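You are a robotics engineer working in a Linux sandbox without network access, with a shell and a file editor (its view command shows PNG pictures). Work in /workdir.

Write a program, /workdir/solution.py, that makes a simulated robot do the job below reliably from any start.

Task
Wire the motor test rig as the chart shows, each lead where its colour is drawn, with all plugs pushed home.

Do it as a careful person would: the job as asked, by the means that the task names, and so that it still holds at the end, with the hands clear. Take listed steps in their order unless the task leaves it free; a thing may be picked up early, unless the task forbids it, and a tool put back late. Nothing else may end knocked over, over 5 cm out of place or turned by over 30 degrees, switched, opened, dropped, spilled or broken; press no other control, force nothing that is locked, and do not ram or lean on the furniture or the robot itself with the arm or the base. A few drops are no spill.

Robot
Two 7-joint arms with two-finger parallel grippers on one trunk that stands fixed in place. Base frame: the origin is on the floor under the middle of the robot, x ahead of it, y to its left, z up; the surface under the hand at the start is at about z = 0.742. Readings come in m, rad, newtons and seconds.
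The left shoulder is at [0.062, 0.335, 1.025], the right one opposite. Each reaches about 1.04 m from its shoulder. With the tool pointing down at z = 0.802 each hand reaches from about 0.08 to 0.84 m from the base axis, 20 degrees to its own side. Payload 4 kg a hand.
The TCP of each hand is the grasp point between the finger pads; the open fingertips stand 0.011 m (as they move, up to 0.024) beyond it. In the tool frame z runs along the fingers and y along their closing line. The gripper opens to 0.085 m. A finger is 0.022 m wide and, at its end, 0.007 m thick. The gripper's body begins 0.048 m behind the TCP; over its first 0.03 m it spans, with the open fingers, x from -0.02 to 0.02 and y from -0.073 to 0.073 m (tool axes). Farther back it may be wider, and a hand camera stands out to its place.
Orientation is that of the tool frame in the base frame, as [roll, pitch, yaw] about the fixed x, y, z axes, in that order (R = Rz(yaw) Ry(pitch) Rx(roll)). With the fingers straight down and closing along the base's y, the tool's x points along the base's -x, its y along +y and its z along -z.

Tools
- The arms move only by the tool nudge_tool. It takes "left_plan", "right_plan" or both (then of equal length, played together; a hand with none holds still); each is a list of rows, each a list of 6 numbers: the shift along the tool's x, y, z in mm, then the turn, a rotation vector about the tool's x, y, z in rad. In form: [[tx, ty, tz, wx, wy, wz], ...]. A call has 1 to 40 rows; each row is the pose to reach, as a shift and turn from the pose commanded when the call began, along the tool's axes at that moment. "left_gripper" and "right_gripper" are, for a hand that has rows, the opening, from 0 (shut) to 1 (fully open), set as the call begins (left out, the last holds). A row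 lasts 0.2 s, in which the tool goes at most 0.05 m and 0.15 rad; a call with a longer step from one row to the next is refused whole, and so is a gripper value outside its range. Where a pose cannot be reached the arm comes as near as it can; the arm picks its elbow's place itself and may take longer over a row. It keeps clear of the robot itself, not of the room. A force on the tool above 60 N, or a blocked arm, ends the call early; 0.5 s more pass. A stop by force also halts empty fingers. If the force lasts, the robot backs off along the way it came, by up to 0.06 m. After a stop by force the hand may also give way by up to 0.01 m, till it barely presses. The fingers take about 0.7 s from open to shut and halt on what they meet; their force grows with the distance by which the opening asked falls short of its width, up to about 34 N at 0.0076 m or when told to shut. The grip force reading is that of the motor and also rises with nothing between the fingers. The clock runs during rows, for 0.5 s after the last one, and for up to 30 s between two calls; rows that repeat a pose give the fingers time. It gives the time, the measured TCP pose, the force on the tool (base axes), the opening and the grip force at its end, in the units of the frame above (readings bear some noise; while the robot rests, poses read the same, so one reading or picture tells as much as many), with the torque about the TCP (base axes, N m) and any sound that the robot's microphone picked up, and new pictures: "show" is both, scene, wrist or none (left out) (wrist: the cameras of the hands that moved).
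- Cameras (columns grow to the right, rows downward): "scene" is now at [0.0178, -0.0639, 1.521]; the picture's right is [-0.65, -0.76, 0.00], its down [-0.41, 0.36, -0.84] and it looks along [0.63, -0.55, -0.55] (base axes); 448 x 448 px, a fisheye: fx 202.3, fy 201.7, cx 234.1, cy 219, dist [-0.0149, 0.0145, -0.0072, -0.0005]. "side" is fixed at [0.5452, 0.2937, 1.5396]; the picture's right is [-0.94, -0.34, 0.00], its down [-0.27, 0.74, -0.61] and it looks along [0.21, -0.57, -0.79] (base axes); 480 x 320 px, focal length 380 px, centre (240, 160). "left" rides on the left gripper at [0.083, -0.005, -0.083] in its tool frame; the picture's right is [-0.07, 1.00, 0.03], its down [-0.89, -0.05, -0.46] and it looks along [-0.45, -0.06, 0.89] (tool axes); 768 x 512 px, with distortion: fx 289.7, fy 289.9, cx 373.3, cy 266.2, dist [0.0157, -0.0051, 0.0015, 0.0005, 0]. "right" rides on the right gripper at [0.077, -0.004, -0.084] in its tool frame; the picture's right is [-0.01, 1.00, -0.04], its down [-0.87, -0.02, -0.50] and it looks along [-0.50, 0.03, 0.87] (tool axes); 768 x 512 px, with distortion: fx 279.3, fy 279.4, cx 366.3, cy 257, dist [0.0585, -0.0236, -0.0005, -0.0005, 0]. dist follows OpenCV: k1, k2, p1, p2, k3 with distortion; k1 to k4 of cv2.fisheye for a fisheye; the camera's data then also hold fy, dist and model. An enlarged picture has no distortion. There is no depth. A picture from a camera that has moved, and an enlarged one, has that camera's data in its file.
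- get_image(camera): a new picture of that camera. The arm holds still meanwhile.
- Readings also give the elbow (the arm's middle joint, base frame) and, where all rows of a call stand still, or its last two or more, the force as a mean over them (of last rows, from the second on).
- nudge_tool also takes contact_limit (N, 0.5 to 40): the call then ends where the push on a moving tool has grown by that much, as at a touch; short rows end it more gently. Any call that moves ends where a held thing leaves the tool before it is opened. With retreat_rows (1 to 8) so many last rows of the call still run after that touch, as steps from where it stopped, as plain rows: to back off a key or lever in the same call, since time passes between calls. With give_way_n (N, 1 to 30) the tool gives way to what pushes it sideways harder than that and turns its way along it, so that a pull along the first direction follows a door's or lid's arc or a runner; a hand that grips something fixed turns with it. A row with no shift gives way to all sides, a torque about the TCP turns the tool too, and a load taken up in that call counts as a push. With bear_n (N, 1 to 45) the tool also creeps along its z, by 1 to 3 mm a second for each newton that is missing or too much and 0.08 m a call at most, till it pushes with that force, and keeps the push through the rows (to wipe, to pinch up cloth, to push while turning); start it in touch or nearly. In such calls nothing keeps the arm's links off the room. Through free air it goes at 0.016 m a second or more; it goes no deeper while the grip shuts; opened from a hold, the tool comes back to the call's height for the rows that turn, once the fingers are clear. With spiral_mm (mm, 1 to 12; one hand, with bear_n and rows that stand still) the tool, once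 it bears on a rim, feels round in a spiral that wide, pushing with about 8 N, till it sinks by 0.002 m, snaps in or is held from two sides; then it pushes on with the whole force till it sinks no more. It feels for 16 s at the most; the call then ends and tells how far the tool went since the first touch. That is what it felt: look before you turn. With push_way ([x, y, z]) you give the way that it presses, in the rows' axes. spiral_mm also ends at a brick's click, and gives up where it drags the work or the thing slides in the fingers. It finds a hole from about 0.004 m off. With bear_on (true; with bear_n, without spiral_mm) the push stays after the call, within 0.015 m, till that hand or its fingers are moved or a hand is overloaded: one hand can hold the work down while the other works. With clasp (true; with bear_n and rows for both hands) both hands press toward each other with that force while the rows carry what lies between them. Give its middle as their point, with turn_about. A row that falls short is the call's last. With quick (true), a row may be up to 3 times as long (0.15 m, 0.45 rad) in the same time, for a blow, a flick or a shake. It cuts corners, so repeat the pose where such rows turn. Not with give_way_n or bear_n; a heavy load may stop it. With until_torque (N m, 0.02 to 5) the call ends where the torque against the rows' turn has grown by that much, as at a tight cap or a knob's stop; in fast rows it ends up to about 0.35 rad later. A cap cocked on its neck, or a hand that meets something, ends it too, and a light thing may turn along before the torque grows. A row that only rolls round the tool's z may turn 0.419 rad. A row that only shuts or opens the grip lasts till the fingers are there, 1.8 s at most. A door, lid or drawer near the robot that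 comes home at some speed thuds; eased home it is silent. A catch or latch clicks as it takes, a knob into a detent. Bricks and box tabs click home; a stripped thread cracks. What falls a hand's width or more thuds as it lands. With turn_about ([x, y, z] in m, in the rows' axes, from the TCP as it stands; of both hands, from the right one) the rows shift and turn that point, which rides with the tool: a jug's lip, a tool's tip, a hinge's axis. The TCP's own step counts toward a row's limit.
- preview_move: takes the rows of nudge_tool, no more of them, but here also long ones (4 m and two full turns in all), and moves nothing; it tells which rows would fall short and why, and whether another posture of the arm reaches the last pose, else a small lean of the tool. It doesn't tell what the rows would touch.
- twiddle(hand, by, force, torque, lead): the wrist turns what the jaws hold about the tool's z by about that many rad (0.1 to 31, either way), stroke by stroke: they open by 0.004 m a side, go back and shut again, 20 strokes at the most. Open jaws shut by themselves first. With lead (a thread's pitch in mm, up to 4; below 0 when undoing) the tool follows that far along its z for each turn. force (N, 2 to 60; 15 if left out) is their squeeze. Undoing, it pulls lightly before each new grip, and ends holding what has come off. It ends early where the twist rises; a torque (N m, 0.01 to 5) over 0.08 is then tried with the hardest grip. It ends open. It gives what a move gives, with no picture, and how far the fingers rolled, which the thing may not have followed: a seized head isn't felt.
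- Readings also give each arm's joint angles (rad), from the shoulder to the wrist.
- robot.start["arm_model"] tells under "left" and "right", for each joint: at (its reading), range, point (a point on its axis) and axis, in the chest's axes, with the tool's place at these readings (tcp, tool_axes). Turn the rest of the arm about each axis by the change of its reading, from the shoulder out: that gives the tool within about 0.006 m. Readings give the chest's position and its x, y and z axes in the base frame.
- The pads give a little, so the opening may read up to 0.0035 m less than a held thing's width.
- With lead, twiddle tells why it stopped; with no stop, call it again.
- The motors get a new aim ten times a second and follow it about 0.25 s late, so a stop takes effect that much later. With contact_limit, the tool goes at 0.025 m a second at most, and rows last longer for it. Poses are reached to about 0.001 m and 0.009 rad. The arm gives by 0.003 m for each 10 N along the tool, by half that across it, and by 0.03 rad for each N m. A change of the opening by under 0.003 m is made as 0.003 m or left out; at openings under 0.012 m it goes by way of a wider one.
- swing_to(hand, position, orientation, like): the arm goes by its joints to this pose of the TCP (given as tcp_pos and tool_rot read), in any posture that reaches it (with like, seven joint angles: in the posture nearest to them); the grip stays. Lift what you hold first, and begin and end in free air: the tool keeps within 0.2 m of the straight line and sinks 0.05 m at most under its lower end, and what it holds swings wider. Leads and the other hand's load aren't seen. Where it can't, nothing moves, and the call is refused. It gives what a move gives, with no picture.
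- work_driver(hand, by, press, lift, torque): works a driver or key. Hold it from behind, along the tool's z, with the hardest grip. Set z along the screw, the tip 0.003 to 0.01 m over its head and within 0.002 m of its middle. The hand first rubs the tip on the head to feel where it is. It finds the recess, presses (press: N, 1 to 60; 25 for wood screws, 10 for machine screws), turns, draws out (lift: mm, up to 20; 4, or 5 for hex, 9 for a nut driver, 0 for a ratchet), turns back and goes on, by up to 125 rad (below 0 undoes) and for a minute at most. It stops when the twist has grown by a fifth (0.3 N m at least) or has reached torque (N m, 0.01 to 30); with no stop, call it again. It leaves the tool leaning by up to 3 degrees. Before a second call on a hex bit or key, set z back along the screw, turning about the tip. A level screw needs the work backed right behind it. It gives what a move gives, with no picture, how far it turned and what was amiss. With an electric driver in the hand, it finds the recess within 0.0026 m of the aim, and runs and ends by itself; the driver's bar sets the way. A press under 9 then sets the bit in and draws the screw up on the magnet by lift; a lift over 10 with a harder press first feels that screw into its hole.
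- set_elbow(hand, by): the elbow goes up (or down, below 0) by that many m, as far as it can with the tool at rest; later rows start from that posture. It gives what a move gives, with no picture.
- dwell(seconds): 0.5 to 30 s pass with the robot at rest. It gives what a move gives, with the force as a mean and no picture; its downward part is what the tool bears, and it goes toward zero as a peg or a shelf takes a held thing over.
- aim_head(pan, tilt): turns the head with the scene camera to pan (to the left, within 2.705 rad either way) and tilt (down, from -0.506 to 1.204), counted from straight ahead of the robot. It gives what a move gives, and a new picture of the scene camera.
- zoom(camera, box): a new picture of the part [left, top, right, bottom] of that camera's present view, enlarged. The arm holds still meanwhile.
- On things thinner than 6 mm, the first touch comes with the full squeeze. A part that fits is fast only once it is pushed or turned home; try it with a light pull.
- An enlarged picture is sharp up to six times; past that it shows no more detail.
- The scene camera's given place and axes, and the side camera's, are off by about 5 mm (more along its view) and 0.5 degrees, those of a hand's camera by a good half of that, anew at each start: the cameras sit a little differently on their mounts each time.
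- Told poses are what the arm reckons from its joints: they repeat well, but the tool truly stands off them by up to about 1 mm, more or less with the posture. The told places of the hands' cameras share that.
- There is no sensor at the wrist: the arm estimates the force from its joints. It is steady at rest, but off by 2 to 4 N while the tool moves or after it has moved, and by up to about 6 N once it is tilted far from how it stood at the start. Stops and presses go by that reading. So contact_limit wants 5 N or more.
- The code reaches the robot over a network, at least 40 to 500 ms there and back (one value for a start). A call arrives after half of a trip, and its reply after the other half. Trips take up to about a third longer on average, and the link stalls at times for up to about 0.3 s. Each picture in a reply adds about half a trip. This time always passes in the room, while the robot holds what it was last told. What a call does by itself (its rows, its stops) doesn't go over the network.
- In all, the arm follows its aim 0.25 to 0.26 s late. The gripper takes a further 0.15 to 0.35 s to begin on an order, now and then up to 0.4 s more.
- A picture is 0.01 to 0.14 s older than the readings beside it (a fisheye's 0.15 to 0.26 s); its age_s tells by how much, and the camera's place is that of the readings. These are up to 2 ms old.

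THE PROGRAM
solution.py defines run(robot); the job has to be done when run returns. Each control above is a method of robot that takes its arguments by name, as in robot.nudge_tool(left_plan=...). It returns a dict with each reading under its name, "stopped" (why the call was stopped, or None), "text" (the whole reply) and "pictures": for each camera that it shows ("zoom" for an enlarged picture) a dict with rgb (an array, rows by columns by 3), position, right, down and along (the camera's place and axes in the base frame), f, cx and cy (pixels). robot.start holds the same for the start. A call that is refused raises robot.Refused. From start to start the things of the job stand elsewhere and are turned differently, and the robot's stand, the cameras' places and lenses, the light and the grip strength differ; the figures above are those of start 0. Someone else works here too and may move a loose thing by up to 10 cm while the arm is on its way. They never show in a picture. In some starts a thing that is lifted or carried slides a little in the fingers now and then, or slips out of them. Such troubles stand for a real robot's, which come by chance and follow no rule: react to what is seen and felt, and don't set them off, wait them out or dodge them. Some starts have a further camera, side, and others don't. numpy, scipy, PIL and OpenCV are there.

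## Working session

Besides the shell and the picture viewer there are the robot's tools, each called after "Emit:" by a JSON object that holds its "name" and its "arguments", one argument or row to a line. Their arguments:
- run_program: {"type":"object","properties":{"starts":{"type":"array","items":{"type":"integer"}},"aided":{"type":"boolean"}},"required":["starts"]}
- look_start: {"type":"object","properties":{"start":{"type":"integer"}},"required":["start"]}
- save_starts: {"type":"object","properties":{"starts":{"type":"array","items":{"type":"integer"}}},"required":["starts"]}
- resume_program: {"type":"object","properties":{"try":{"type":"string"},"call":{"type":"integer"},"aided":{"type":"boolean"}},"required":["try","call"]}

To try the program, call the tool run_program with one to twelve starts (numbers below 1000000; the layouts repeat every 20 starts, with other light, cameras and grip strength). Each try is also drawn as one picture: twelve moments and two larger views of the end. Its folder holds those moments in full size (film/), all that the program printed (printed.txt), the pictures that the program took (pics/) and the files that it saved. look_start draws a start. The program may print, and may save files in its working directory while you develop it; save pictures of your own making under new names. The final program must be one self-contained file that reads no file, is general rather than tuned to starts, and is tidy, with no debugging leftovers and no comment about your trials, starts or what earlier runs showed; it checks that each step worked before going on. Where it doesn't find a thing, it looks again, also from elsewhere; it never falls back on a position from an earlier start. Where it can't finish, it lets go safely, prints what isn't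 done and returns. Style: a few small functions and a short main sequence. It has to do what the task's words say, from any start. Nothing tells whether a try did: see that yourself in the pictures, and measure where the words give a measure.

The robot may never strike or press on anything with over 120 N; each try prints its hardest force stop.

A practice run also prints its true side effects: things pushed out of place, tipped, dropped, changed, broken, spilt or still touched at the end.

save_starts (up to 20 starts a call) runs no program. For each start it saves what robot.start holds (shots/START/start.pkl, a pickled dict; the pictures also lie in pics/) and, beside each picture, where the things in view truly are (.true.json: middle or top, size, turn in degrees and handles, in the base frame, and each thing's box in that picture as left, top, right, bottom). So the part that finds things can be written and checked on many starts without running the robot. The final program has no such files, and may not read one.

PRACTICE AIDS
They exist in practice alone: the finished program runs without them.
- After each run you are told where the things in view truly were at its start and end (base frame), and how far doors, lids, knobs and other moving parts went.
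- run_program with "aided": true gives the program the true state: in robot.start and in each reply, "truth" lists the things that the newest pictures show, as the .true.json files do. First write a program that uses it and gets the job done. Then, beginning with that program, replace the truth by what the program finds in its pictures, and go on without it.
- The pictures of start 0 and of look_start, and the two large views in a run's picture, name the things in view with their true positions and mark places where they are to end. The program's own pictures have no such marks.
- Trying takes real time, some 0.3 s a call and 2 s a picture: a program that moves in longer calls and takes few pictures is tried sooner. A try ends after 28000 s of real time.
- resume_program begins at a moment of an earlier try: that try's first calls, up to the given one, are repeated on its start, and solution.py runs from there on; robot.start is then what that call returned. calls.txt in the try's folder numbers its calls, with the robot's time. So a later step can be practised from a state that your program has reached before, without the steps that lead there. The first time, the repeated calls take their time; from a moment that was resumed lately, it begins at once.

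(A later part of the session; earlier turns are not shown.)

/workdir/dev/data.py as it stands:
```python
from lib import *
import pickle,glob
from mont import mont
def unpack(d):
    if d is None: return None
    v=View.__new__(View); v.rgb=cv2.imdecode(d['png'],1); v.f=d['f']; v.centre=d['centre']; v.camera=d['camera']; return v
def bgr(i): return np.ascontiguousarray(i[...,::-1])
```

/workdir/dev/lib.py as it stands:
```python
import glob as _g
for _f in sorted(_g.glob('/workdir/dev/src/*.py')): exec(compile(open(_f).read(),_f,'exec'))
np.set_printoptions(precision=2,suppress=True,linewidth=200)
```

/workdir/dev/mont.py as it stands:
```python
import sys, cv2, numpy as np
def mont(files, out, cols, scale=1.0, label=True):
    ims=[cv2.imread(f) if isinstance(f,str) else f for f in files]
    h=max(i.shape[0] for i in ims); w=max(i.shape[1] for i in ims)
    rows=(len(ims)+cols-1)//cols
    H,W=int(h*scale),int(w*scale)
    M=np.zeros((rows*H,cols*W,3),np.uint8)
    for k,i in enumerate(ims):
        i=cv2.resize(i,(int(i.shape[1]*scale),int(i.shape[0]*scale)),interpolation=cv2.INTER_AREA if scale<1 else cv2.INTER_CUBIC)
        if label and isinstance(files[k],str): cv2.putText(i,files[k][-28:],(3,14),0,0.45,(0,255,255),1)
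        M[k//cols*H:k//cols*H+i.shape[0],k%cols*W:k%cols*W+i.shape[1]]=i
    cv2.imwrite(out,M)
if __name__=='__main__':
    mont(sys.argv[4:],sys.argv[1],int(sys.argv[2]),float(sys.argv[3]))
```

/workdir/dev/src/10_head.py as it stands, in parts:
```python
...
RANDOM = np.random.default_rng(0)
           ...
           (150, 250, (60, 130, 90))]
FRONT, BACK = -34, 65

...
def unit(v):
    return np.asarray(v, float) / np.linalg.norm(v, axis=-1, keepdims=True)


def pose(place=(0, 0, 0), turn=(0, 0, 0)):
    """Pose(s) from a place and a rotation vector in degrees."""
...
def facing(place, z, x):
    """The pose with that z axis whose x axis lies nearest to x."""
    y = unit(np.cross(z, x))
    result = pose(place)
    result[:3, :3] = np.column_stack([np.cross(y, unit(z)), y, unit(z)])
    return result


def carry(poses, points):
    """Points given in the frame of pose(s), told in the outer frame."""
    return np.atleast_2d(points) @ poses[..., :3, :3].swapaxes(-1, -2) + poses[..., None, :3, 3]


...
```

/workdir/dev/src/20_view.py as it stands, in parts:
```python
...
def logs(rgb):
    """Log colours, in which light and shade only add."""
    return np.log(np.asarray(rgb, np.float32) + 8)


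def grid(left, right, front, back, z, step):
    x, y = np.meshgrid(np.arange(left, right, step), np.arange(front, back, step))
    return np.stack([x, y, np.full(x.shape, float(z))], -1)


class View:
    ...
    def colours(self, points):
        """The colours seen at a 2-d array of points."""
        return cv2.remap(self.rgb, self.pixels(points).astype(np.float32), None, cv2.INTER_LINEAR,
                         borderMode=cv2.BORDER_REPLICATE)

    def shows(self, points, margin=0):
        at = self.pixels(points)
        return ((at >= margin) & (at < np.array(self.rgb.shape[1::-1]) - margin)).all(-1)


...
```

```bash
cd /workdir/dev; cat >> data.py <<'EOF'
def datasets(pat='0[01][09]_*'):
    for f in sorted(glob.glob(f'/workdir/runs/{pat}/data.pkl')):
        D=pickle.load(open(f,'rb')); D['name']=f.split('/')[-2].split('start')[1]; yield D
def mosaic(views,step=1.5):
    G=grid(-460,440,-40,340,6,step); im=np.zeros(G.shape,np.uint8); best=np.full(G.shape[:2],1e9)
    for v in views:
        if v is None: continue
        d=np.where(v.shows(G),abs(G[...,0]-v.camera[0,3]),1e9); m=d<best; im[m]=v.colours(G)[m]; best=np.minimum(best,d)
    return im
EOF
python3 - <<'EOF'
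from data import *
I=[];C=[]
for D in datasets():
    im=bgr(mosaic([unpack(v) for v in D['survey']])[::-1]); cv2.putText(im,D['name'],(5,20),0,0.7,(255,0,255),2); I.append(im)
    C.append(bgr(unpack(D['chart']).rgb)[60:400])
    for t in D['truth']:
        if 'plug' not in t['name'] and 'lead' not in t['name']: print(t['name'],carry(np.linalg.inv(D['rig']),1000*np.array(t['centre']))[0].round(),end='; ')
mont(I,'../view/a.png',3); mont(C,'../view/b.png',4,0.8)
EOF
```

```text
square pillar [-411.  191.   67.]; crossbar [-646.  -36.   10.]; 
```

View /workdir/view/a.png

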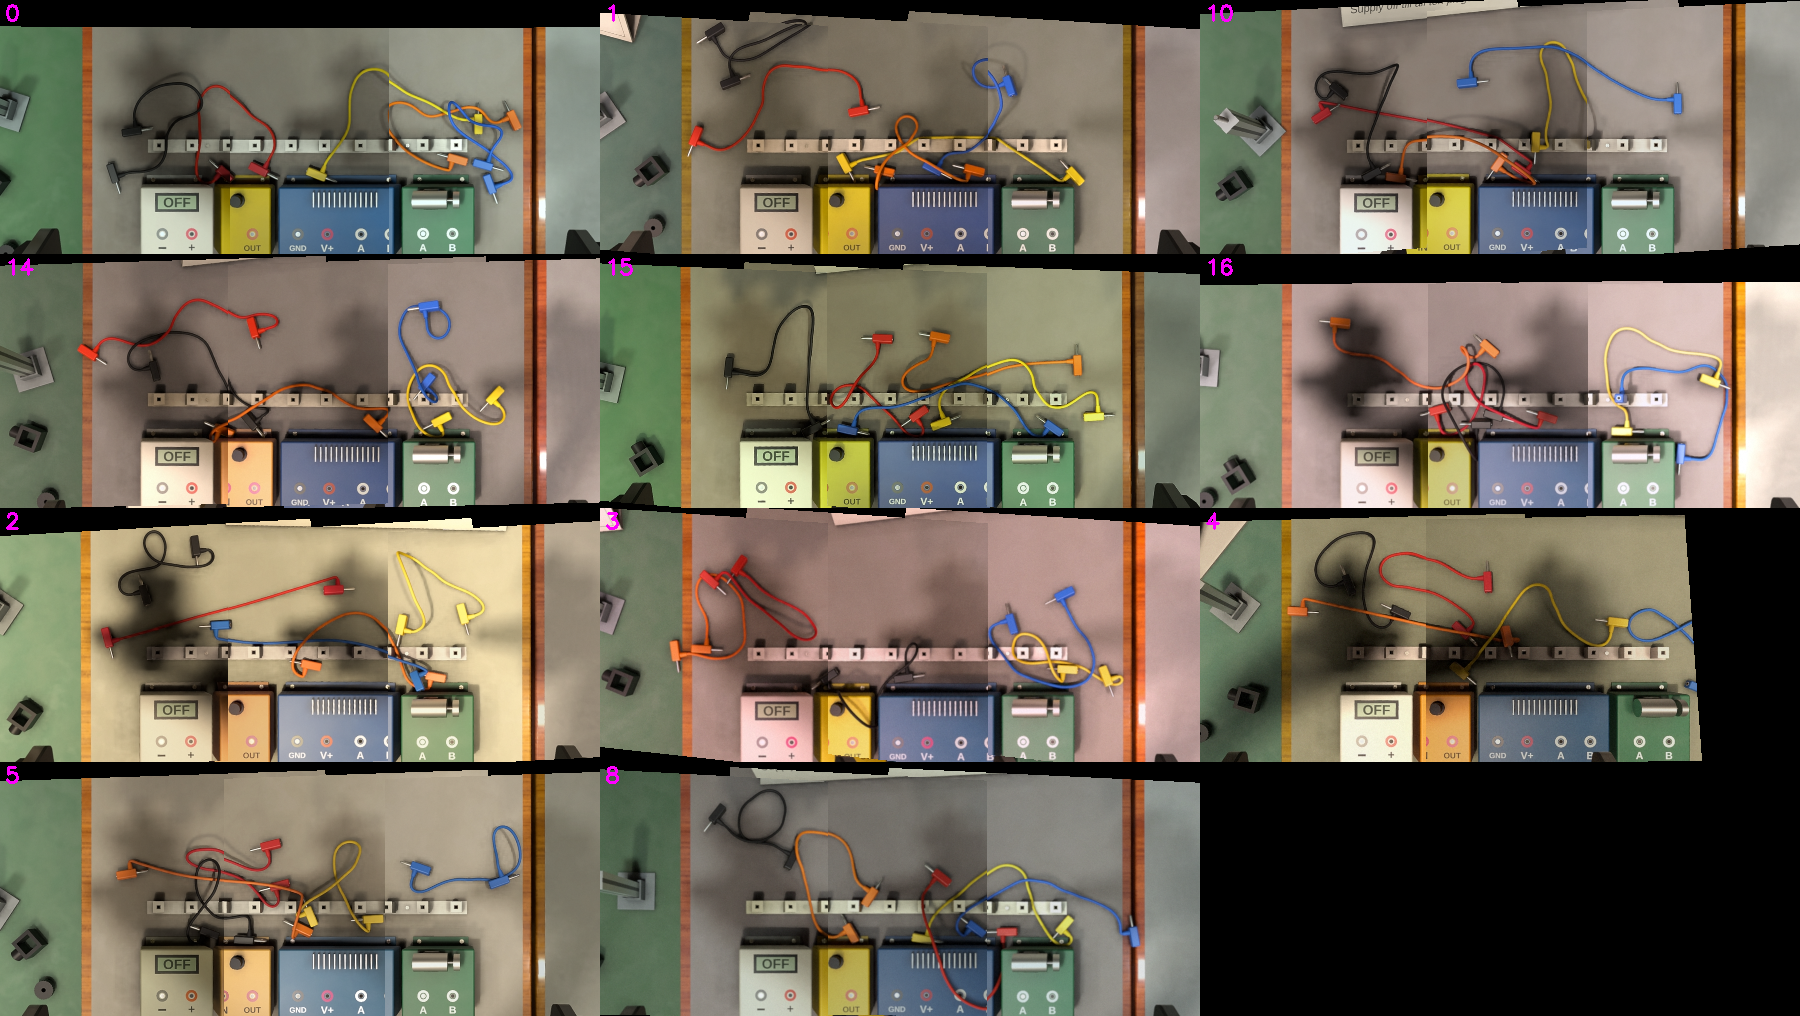

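View /workdir/view/b.png

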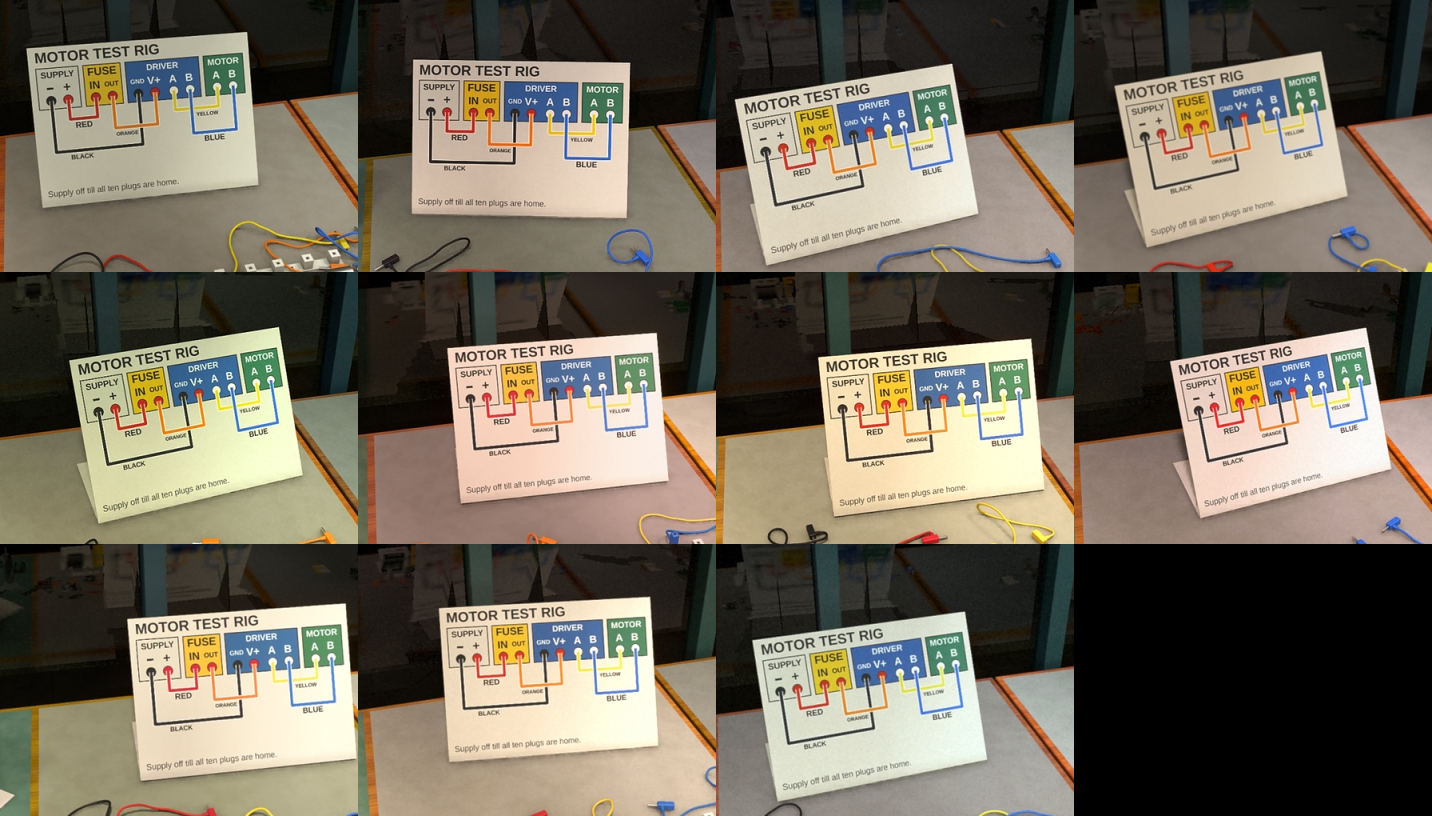

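```bash
cd /workdir/dev; cat > src/50_plugs.py <<'EOF'
# ---------------------------------------------------------------- finding plugs

Plug = namedtuple('Plug', 'pose colour fit')
SHADES = np.array([[0.71, -0.71, 0], [0.41, 0.41, -0.82], [0.2, 0.2, 0.2]], np.float32)    # two hues and brightness


def outline_probes():
    """Spots on a plug's outline: core point, direction of the edge, half size of the core, radius, side, part."""
    core = np.array([4.8, 4.8, 13.8])
    spots = [(z * Z, Z, core * (1 - Z), 1.2, 0) for z in np.linspace(-13, 13, 9)]
    spots += [(t * edge, edge, core * (1 - edge), 1.2, 0) for edge in (X, Y) for t in (-4.4, -3, 3, 4.4)]
    spots += [(x * X + SLEEVE * Z, X, 0 * core, 3.8 - 0.075 * x, 1) for x in (8.5, 11, 13.5, 15.5)]
    spots += [(z * Z, Z, 0 * core, 2, 2) for z in (18, 21, 24, 27, 30)]
    return [np.array(column, np.float32) for column in zip(*[spot + (side,) for spot in spots for side in (-1, 1)])]


PROBES = outline_probes()


def shades(view, points):
    return cv2.transform(logs(view.colours(points)), SHADES)


def evidence(view, poses, reach):
    """For each pose and probe: how well the picture shows a plug's edge there (0 to 1), and the probe's weight."""
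    point, edge, half, radius, part, side = PROBES
    sight = unit(np.einsum('ni,nij->nj', poses[:, :3, 3] - view.camera[:3, 3], poses[:, :3, :3]))
    across = np.cross(edge, sight[:, None]) * side[:, None]
    weight = np.sqrt((across ** 2).sum(-1)) + 1e-6
    across /= weight[..., None]
    rim = point + np.sign(across) * half + radius[:, None] * across
    inner, outer = (shades(view, carry(poses, rim + way * reach * across)) for way in (-1, 1))
    middle = shades(view, carry(poses, np.linspace(-10, 10, 7)[:, None] * Z))
    colour = np.median(middle, 1)[:, None]
    spread = 0.12 + 0.25 * np.hypot(colour[..., 0], colour[..., 1])

    def like(seen):
        return np.exp(-((seen - colour) ** 2 @ [1, 1, 0.1]) / spread ** 2)

    step = ((inner - outer) ** 2).sum(-1)
    step = step / (step + 0.12 ** 2)
    solid = like(inner) * step * (1 - 0.5 * like(outer))
    return np.where(part < 2, solid, step) * like(middle).mean(1, keepdims=True) ** 0.5, weight


def plug_fit(views, poses, reach):
    """How well each pose matches a plug in the pictures, from 0 to 1."""
    found = [evidence(view, poses, reach) for view in views]
    return np.mean([(shown * weight).sum(1) / weight.sum(1) for shown, weight in found], 0)


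def refine(views, start, spread, reaches, count=120):
    """Searches round a pose (spread: mm and degrees along the rig's axes). Returns the best pose and its fit."""
    mean, scatter = np.zeros(6), np.diag(np.square(spread, dtype=float))
    turn = pose(-start[:3, 3]) @ start
    for reach in reaches:
        tries = RANDOM.multivariate_normal(mean, scatter, count)
        fits = plug_fit(views, pose(start[:3, 3] + tries[:, :3], tries[:, 3:]) @ turn, reach)
        best = tries[np.argsort(-fits)[:count // 8]]
        mean, scatter = best.mean(0), 0.3 * scatter + 0.7 * (best - mean).T @ (best - mean) / len(best)
    result = pose(start[:3, 3] + mean[:3], mean[3:]) @ turn
    return result, plug_fit(views, result[None], 1)[0]


def ways_round(plug_pose):
    """The eight poses in which the body fills the same space."""
    return np.array([plug_pose @ pose(turn=flip * X) @ pose(turn=roll * Z)
                     for flip in (0, 180) for roll in (0, 90, 180, 270)])


def bars(view, area, count):
    """Poses of the likeliest evenly coloured bars of a plug's size on a level grid of 1 mm."""
    image = shades(view, area)
    image = np.dstack([image, (image ** 2).sum(-1)])
    size = int(np.hypot(*image.shape[:2]))
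    strengths = []
    for angle in range(0, 180, 12):
        turn = cv2.getRotationMatrix2D((image.shape[1] / 2, image.shape[0] / 2), angle, 1)
        turn[:, 2] += (size - np.array(image.shape[1::-1])) / 2
        turned = cv2.warpAffine(image, turn, (size, size), borderMode=cv2.BORDER_REPLICATE)
        body, flank, end = (cv2.blur(turned, box)[::2, ::2] for box in ((23, 7), (23, 3), (3, 11)))
        colour = body[..., :3]
        sides = [np.linalg.norm(np.roll(strip[..., :3], shift, axis) - colour, axis=-1)
                 for strip, shift, axis in ((flank, 5, 0), (flank, -5, 0), (end, 10, 1), (end, -10, 1))]
        uneven = np.sqrt(np.maximum(body[..., 3] - (colour ** 2).sum(-1), 0))
        strength = np.prod([side / (side + uneven + 0.1) for side in sides], 0)
        strengths.append(cv2.warpAffine(strength, turn / 2, image.shape[1::-1],
                                        flags=cv2.WARP_INVERSE_MAP | cv2.INTER_LINEAR))
    best, angles = np.max(strengths, 0) * view.shows(area), 12 * np.argmax(strengths, 0)
    peaks = (best == cv2.dilate(best, np.ones((15, 15)))) & (best > 0.02)
    order = np.argsort(-best[peaks])[:count]
    return pose(area[peaks][order], angles[peaks][order, None] * Z) @ facing(0 * Z, X, Y)


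EOF
sed -i 's/^FRONT, BACK = -34, 65/FRONT, BACK = -34, 65\n\n# The make of a plug: where sleeve and pin tip lie along it. Its body is 12 x 12 x 30.\nSLEEVE, TIP = 8, 33/' src/10_head.py
cat > t2.py <<'EOF'
from data import *
import time,json
def truths(D):
    T={}
    for f in glob.glob(f'/workdir/shots/{D["name"]}/pics/*.true.json'):
        for t in json.load(open(f))['things']:
            if 'plug' in t['name']: T[tuple(t['centre'])]=t
    if not T: T={tuple(t['centre']):t for t in D['truth'] if 'plug' in t['name']}
    return [(t['name'].split()[0],carry(np.linalg.inv(D['rig']),1000*np.array(t['centre']))[0],t['tilt']) for t in T.values()]
if __name__=='__main__':
  for D in datasets():
    T=truths(D); t0=time.time(); F=[]
    for v,x in zip(D['survey'],(-240,0,240)):
        if v is None: continue
        v=unpack(v)
        for rank,b in enumerate(bars(v,grid(x-150,x+150,-40,350,7,1),14)):
            p,f=refine([v],b,[1.5,1.5,0,0,0,6],(2,1.5,1.2),48)
            W=ways_round(p); W=W[W[:,2,0]>-0.5]; p=W[plug_fit([v],W,1.2).argmax()]
            p,f=refine([v],p,[1,1,0,0,0,4],(1.5,1,1),48)
            F.append((f,p,rank))
    out=[];used=set()
    for n,c,tilt in T:
        m=[(f,np.linalg.norm((carry(p,[4,0,9])[0]-c)[:2]),r,i) for i,(f,p,r) in enumerate(F) if np.linalg.norm((p[:3,3]-c)[:2])<14]
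        used|={k[3] for k in m}
        out.append(f"{n[:3]} {max(m)[0]:.2f}/{max(m)[1]:.0f}/r{max(m)[2]}" if m else f'{n[:3]} MISS{c.round()}')
    print(D['name'],round(time.time()-t0,1),' '.join(out),'\n    FP',' '.join(f'{f:.2f}({p[0,3]:.0f},{p[1,3]:.0f})' for i,(f,p,r) in sorted(enumerate(F),key=lambda k:-k[1][0]) if i not in used and f>0.3))
EOF
python3 t2.py
```

```text
0 1.4 bla MISS[-256.  149.    5.] bla MISS[-285.   74.    5.] red 0.60/19/r1 red 0.72/6/r2 ora 0.58/4/r3 ora 0.77/4/r1 yel 0.77/5/r0 yel MISS[253. 163.   5.] blu 0.67/5/r2 blu 0.69/6/r0 
    FP 0.52(182,176) 0.48(255,114) 0.47(174,181) 0.44(-330,279) 0.43(-330,186) 0.42(-329,29) 0.42(193,105) 0.42(137,-30) 0.42(-329,63) 0.42(-329,115) 0.42(-59,119) 0.41(-329,17) 0.41(-65,142) 0.40(-329,235) 0.40(-329,76) 0.40(348,222) 0.40(-329,131) 0.39(346,300) 0.38(-51,-10) 0.38(-102,86) 0.38(-132,48) 0.37(-144,121) 0.37(349,277) 0.33(-141,-23) 0.33(-96,125) 0.32(-38,119) 0.32(-155,50)
1 1.2 bla MISS[-294.  285.    5.] bla MISS[-258.  224.    5.] red 0.70/1/r0 red 0.72/0/r0 ora 0.59/4/r2 ora 0.53/1/r3 yel 0.67/4/r1 yel 0.68/4/r1 blu 0.55/2/r0 blu 0.46/18/r10 
    FP 0.56(-116,85) 0.54(67,87) 0.53(-12,103) 0.52(194,47) 0.49(-66,85) 0.48(-74,106) 0.48(112,227) 0.48(-331,150) 0.47(-4,142) 0.45(-331,89) 0.45(35,106) 0.43(331,261) 0.43(-331,308) 0.42(-115,86) 0.41(-331,187) 0.41(-331,143) 0.41(331,274) 0.40(-331,284) 0.40(331,226) 0.40(331,248) 0.39(349,296) 0.39(-331,70) 0.39(-331,9) 0.38(56,118) 0.38(348,174) 0.37(-331,234) 0.37(349,278) 0.34(-98,123) 0.34(-156,49) 0.31(89,104)
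10 1.2 bla MISS[-262.  206.    6.] bla MISS[-197.   87.    9.] red 0.75/0/r0 red MISS[30. 82.  8.] ora 0.73/4/r8 ora 0.42/4/r8 yel 0.76/2/r1 yel 0.35/18/r11 blu 0.57/1/r0 blu 0.63/0/r0 
    FP 0.55(-331,121) 0.54(-331,165) 0.51(-31,127) 0.50(-6,119) 0.47(348,232) 0.46(17,103) 0.44(-11,121) 0.44(-331,182) 0.43(-331,204) 0.43(-48,118) 0.43(46,95) 0.42(-331,314) 0.42(349,316) 0.41(-347,151) 0.41(111,237) 0.41(-331,232) 0.40(-134,47) 0.40(-331,283) 0.40(-331,8) 0.39(333,231) 0.39(348,269) 0.37(331,245) 0.37(331,319) 0.37(-125,147) 0.37(330,333) 0.37(330,297) 0.37(-3,71) 0.36(330,309) 0.36(331,270) 0.36(-134,25) 0.35(349,155) 0.35(348,166) 0.31(-49,-12)
14 1.3 bla 0.46/1/r9 bla MISS[-79.  86.  11.] red 0.68/2/r0 red 0.73/4/r0 ora 0.55/22/r3 ora 0.65/4/r1 yel 0.81/4/r0 yel 0.63/2/r1 blu 0.61/2/r5 blu 0.67/2/r2 
    FP 0.54(-329,220) 0.52(-329,166) 0.47(-329,233) 0.45(-98,85) 0.44(-133,41) 0.44(-45,117) 0.43(-111,100) 0.43(83,71) 0.42(-106,106) 0.42(-329,323) 0.42(-93,124) 0.42(-329,279) 0.41(350,227) 0.41(202,146) 0.41(197,49) 0.41(-329,134) 0.40(351,312) 0.40(350,300) 0.39(1,135) 0.38(351,273) 0.37(178,160) 0.36(101,120) 0.35(-64,238) 0.35(-155,50) 0.34(-138,-15) 0.34(105,122) 0.34(-96,84) 0.33(-133,-13)
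15 1.0 bla MISS[-263.  160.    7.] bla MISS[-137.   85.    8.] red 0.73/5/r4 red 0.72/0/r3 ora 0.54/1/r0 ora 0.67/1/r1 yel 0.64/2/r2 yel 0.57/5/r3 blu 0.74/18/r0 blu 0.68/4/r1 
    FP 0.57(40,110) 0.56(1,125) 0.55(-6,105) 0.51(-332,259) 0.49(-100,127) 0.48(-51,100) 0.48(151,42) 0.47(-332,204) 0.47(-332,108) 0.47(-332,186) 0.46(-332,314) 0.45(-374,40) 0.44(-332,136) 0.44(35,97) 0.44(-98,100) 0.43(195,49) 0.43(-331,75) 0.42(332,176) 0.42(-332,233) 0.42(-332,286) 0.42(-331,8) 0.41(330,271) 0.41(332,202) 0.40(347,310) 0.39(329,222) 0.39(330,236) 0.37(330,252) 0.35(-123,106) 0.34(125,155) 0.32(267,110) 0.30(354,30)
16 1.0 bla 0.56/2/r11 bla 0.37/9/r10 red 0.79/3/r2 red 0.75/2/r0 ora 0.66/1/r1 ora 0.60/2/r1 yel 0.47/7/r1 yel 0.56/4/r3 blu MISS[177. 126.  28.] blu MISS[263.  33.   6.] 
    FP 0.53(-6,85) 0.47(-90,93) 0.46(-390,12) 0.41(-330,280) 0.41(-330,186) 0.40(-101,127) 0.40(-330,236) 0.40(328,86) 0.40(346,269) 0.39(-330,133) 0.38(331,282) 0.37(-51,157) 0.37(-28,99) 0.36(331,249) 0.36(-249,209) 0.36(330,290) 0.35(331,259) 0.35(-55,118) 0.34(-148,70) 0.34(-145,-43) 0.33(-100,125) 0.33(-133,-8) 0.33(350,68) 0.33(331,171) 0.32(64,73) 0.32(332,213) 0.31(333,225) 0.30(-133,33)
2 0.9 bla 0.37/3/r2 bla MISS[-247.  216.    6.] red 0.69/2/r1 red 0.63/2/r1 ora 0.71/5/r3 ora 0.49/5/r1 yel 0.68/2/r2 yel MISS[242. 173.   6.] blu 0.68/1/r0 blu 0.63/4/r0 
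    FP 0.47(-114,151) 0.46(-116,151) 0.45(-332,259) 0.44(-332,152) 0.42(2,120) 0.42(-15,149) 0.42(-332,109) 0.42(-332,286) 0.41(-332,188) 0.41(14,89) 0.41(329,227) 0.41(96,122) 0.41(330,264) 0.40(330,279) 0.40(-332,233) 0.40(-332,136) 0.40(-331,10) 0.38(330,244) 0.38(330,161) 0.38(3,84) 0.37(329,313) 0.37(-276,153) 0.35(329,185) 0.35(331,140) 0.35(330,203) 0.34(30,158) 0.34(330,123) 0.33(385,-33)
3 1.0 bla 0.46/5/r5 bla MISS[ 2. 92.  5.] red 0.52/2/r0 red 0.68/5/r2 ora 0.65/3/r1 ora MISS[-301.  134.    6.] yel 0.59/2/r2 yel 0.60/2/r4 blu 0.52/2/r0 blu 0.56/2/r1 
    FP 0.55(253,87) 0.48(-145,136) 0.46(-82,69) 0.43(-330,320) 0.43(-237,219) 0.43(-9,82) 0.42(-330,258) 0.41(-222,206) 0.41(-330,279) 0.40(-330,189) 0.40(349,181) 0.40(-66,46) 0.40(-315,169) 0.40(347,271) 0.38(348,169) 0.37(350,147) 0.37(348,156) 0.37(-2,72) 0.36(149,68) 0.36(-313,178) 0.36(-329,232) 0.36(349,69) 0.35(-46,6) 0.35(365,-37) 0.34(-50,20) 0.33(332,197) 0.33(355,32) 0.32(-156,51) 0.31(-51,120) 0.31(-96,124)
4 0.7 bla MISS[-246.  231.    6.] bla 0.39/6/r2 red MISS[-60. 153.   6.] red 0.72/2/r0 ora 0.61/1/r1 ora 0.69/4/r4 yel 0.63/1/r2 yel MISS[153. 166.   6.] blu MISS[317. 155.   7.] blu MISS[292.  71.   6.] 
    FP 0.59(-331,165) 0.55(-331,208) 0.52(-331,153) 0.49(-331,316) 0.49(-68,176) 0.48(-34,157) 0.48(-92,86) 0.48(-55,123) 0.47(-331,-3) 0.47(-331,131) 0.44(-85,146) 0.43(-39,78) 0.43(-331,10) 0.42(-331,282) 0.40(-82,175) 0.38(-331,233) 0.35(93,121) 0.35(-141,73) 0.34(-319,210) 0.33(-155,49) 0.32(-102,141) 0.32(-101,-37)
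5 1.0 bla MISS[-83.  78.  10.] bla 0.49/0/r7 red 0.52/16/r9 red 0.68/1/r0 ora 0.72/1/r0 ora 0.61/4/r1 yel 0.73/5/r2 yel 0.73/3/r4 blu 0.70/1/r1 blu 0.64/1/r0 
    FP 0.53(-97,74) 0.53(195,47) 0.48(-161,199) 0.47(348,230) 0.46(-331,313) 0.46(-116,182) 0.45(348,296) 0.45(-98,118) 0.44(-99,174) 0.44(-331,146) 0.44(-331,187) 0.44(-331,130) 0.43(-331,104) 0.43(348,316) 0.43(-331,285) 0.43(-331,238) 0.42(-128,193) 0.42(345,273) 0.42(-129,186) 0.41(348,170) 0.40(332,206) 0.39(332,229) 0.38(139,-39) 0.37(328,182) 0.37(332,259) 0.36(330,249) 0.35(-67,170) 0.34(-103,95) 0.33(-156,50) 0.32(-96,178) 0.32(-114,183) 0.30(-102,-39)
8 1.2 bla 0.46/5/r10 bla 0.57/6/r4 red 0.74/2/r3 red 0.72/4/r1 ora 0.66/17/r4 ora 0.61/15/r1 yel 0.71/5/r4 blu 0.70/1/r2 blu 0.62/2/r0 
    FP 0.61(22,75) 0.49(85,127) 0.46(-104,65) 0.44(41,123) 0.43(-148,97) 0.43(347,309) 0.42(347,296) 0.41(347,227) 0.40(347,274) 0.40(-332,323) 0.40(-332,187) 0.39(-142,80) 0.39(-332,286) 0.39(-332,232) 0.39(-332,136) 0.37(-160,148) 0.37(133,-18) 0.37(142,-42) 0.36(-116,89) 0.36(348,161) 0.36(348,144) 0.36(347,169) 0.35(-145,81) 0.34(117,-19) 0.34(-128,103) 0.34(-99,-43) 0.33(329,118) 0.33(-6,66) 0.32(354,29) 0.31(-158,51)
```

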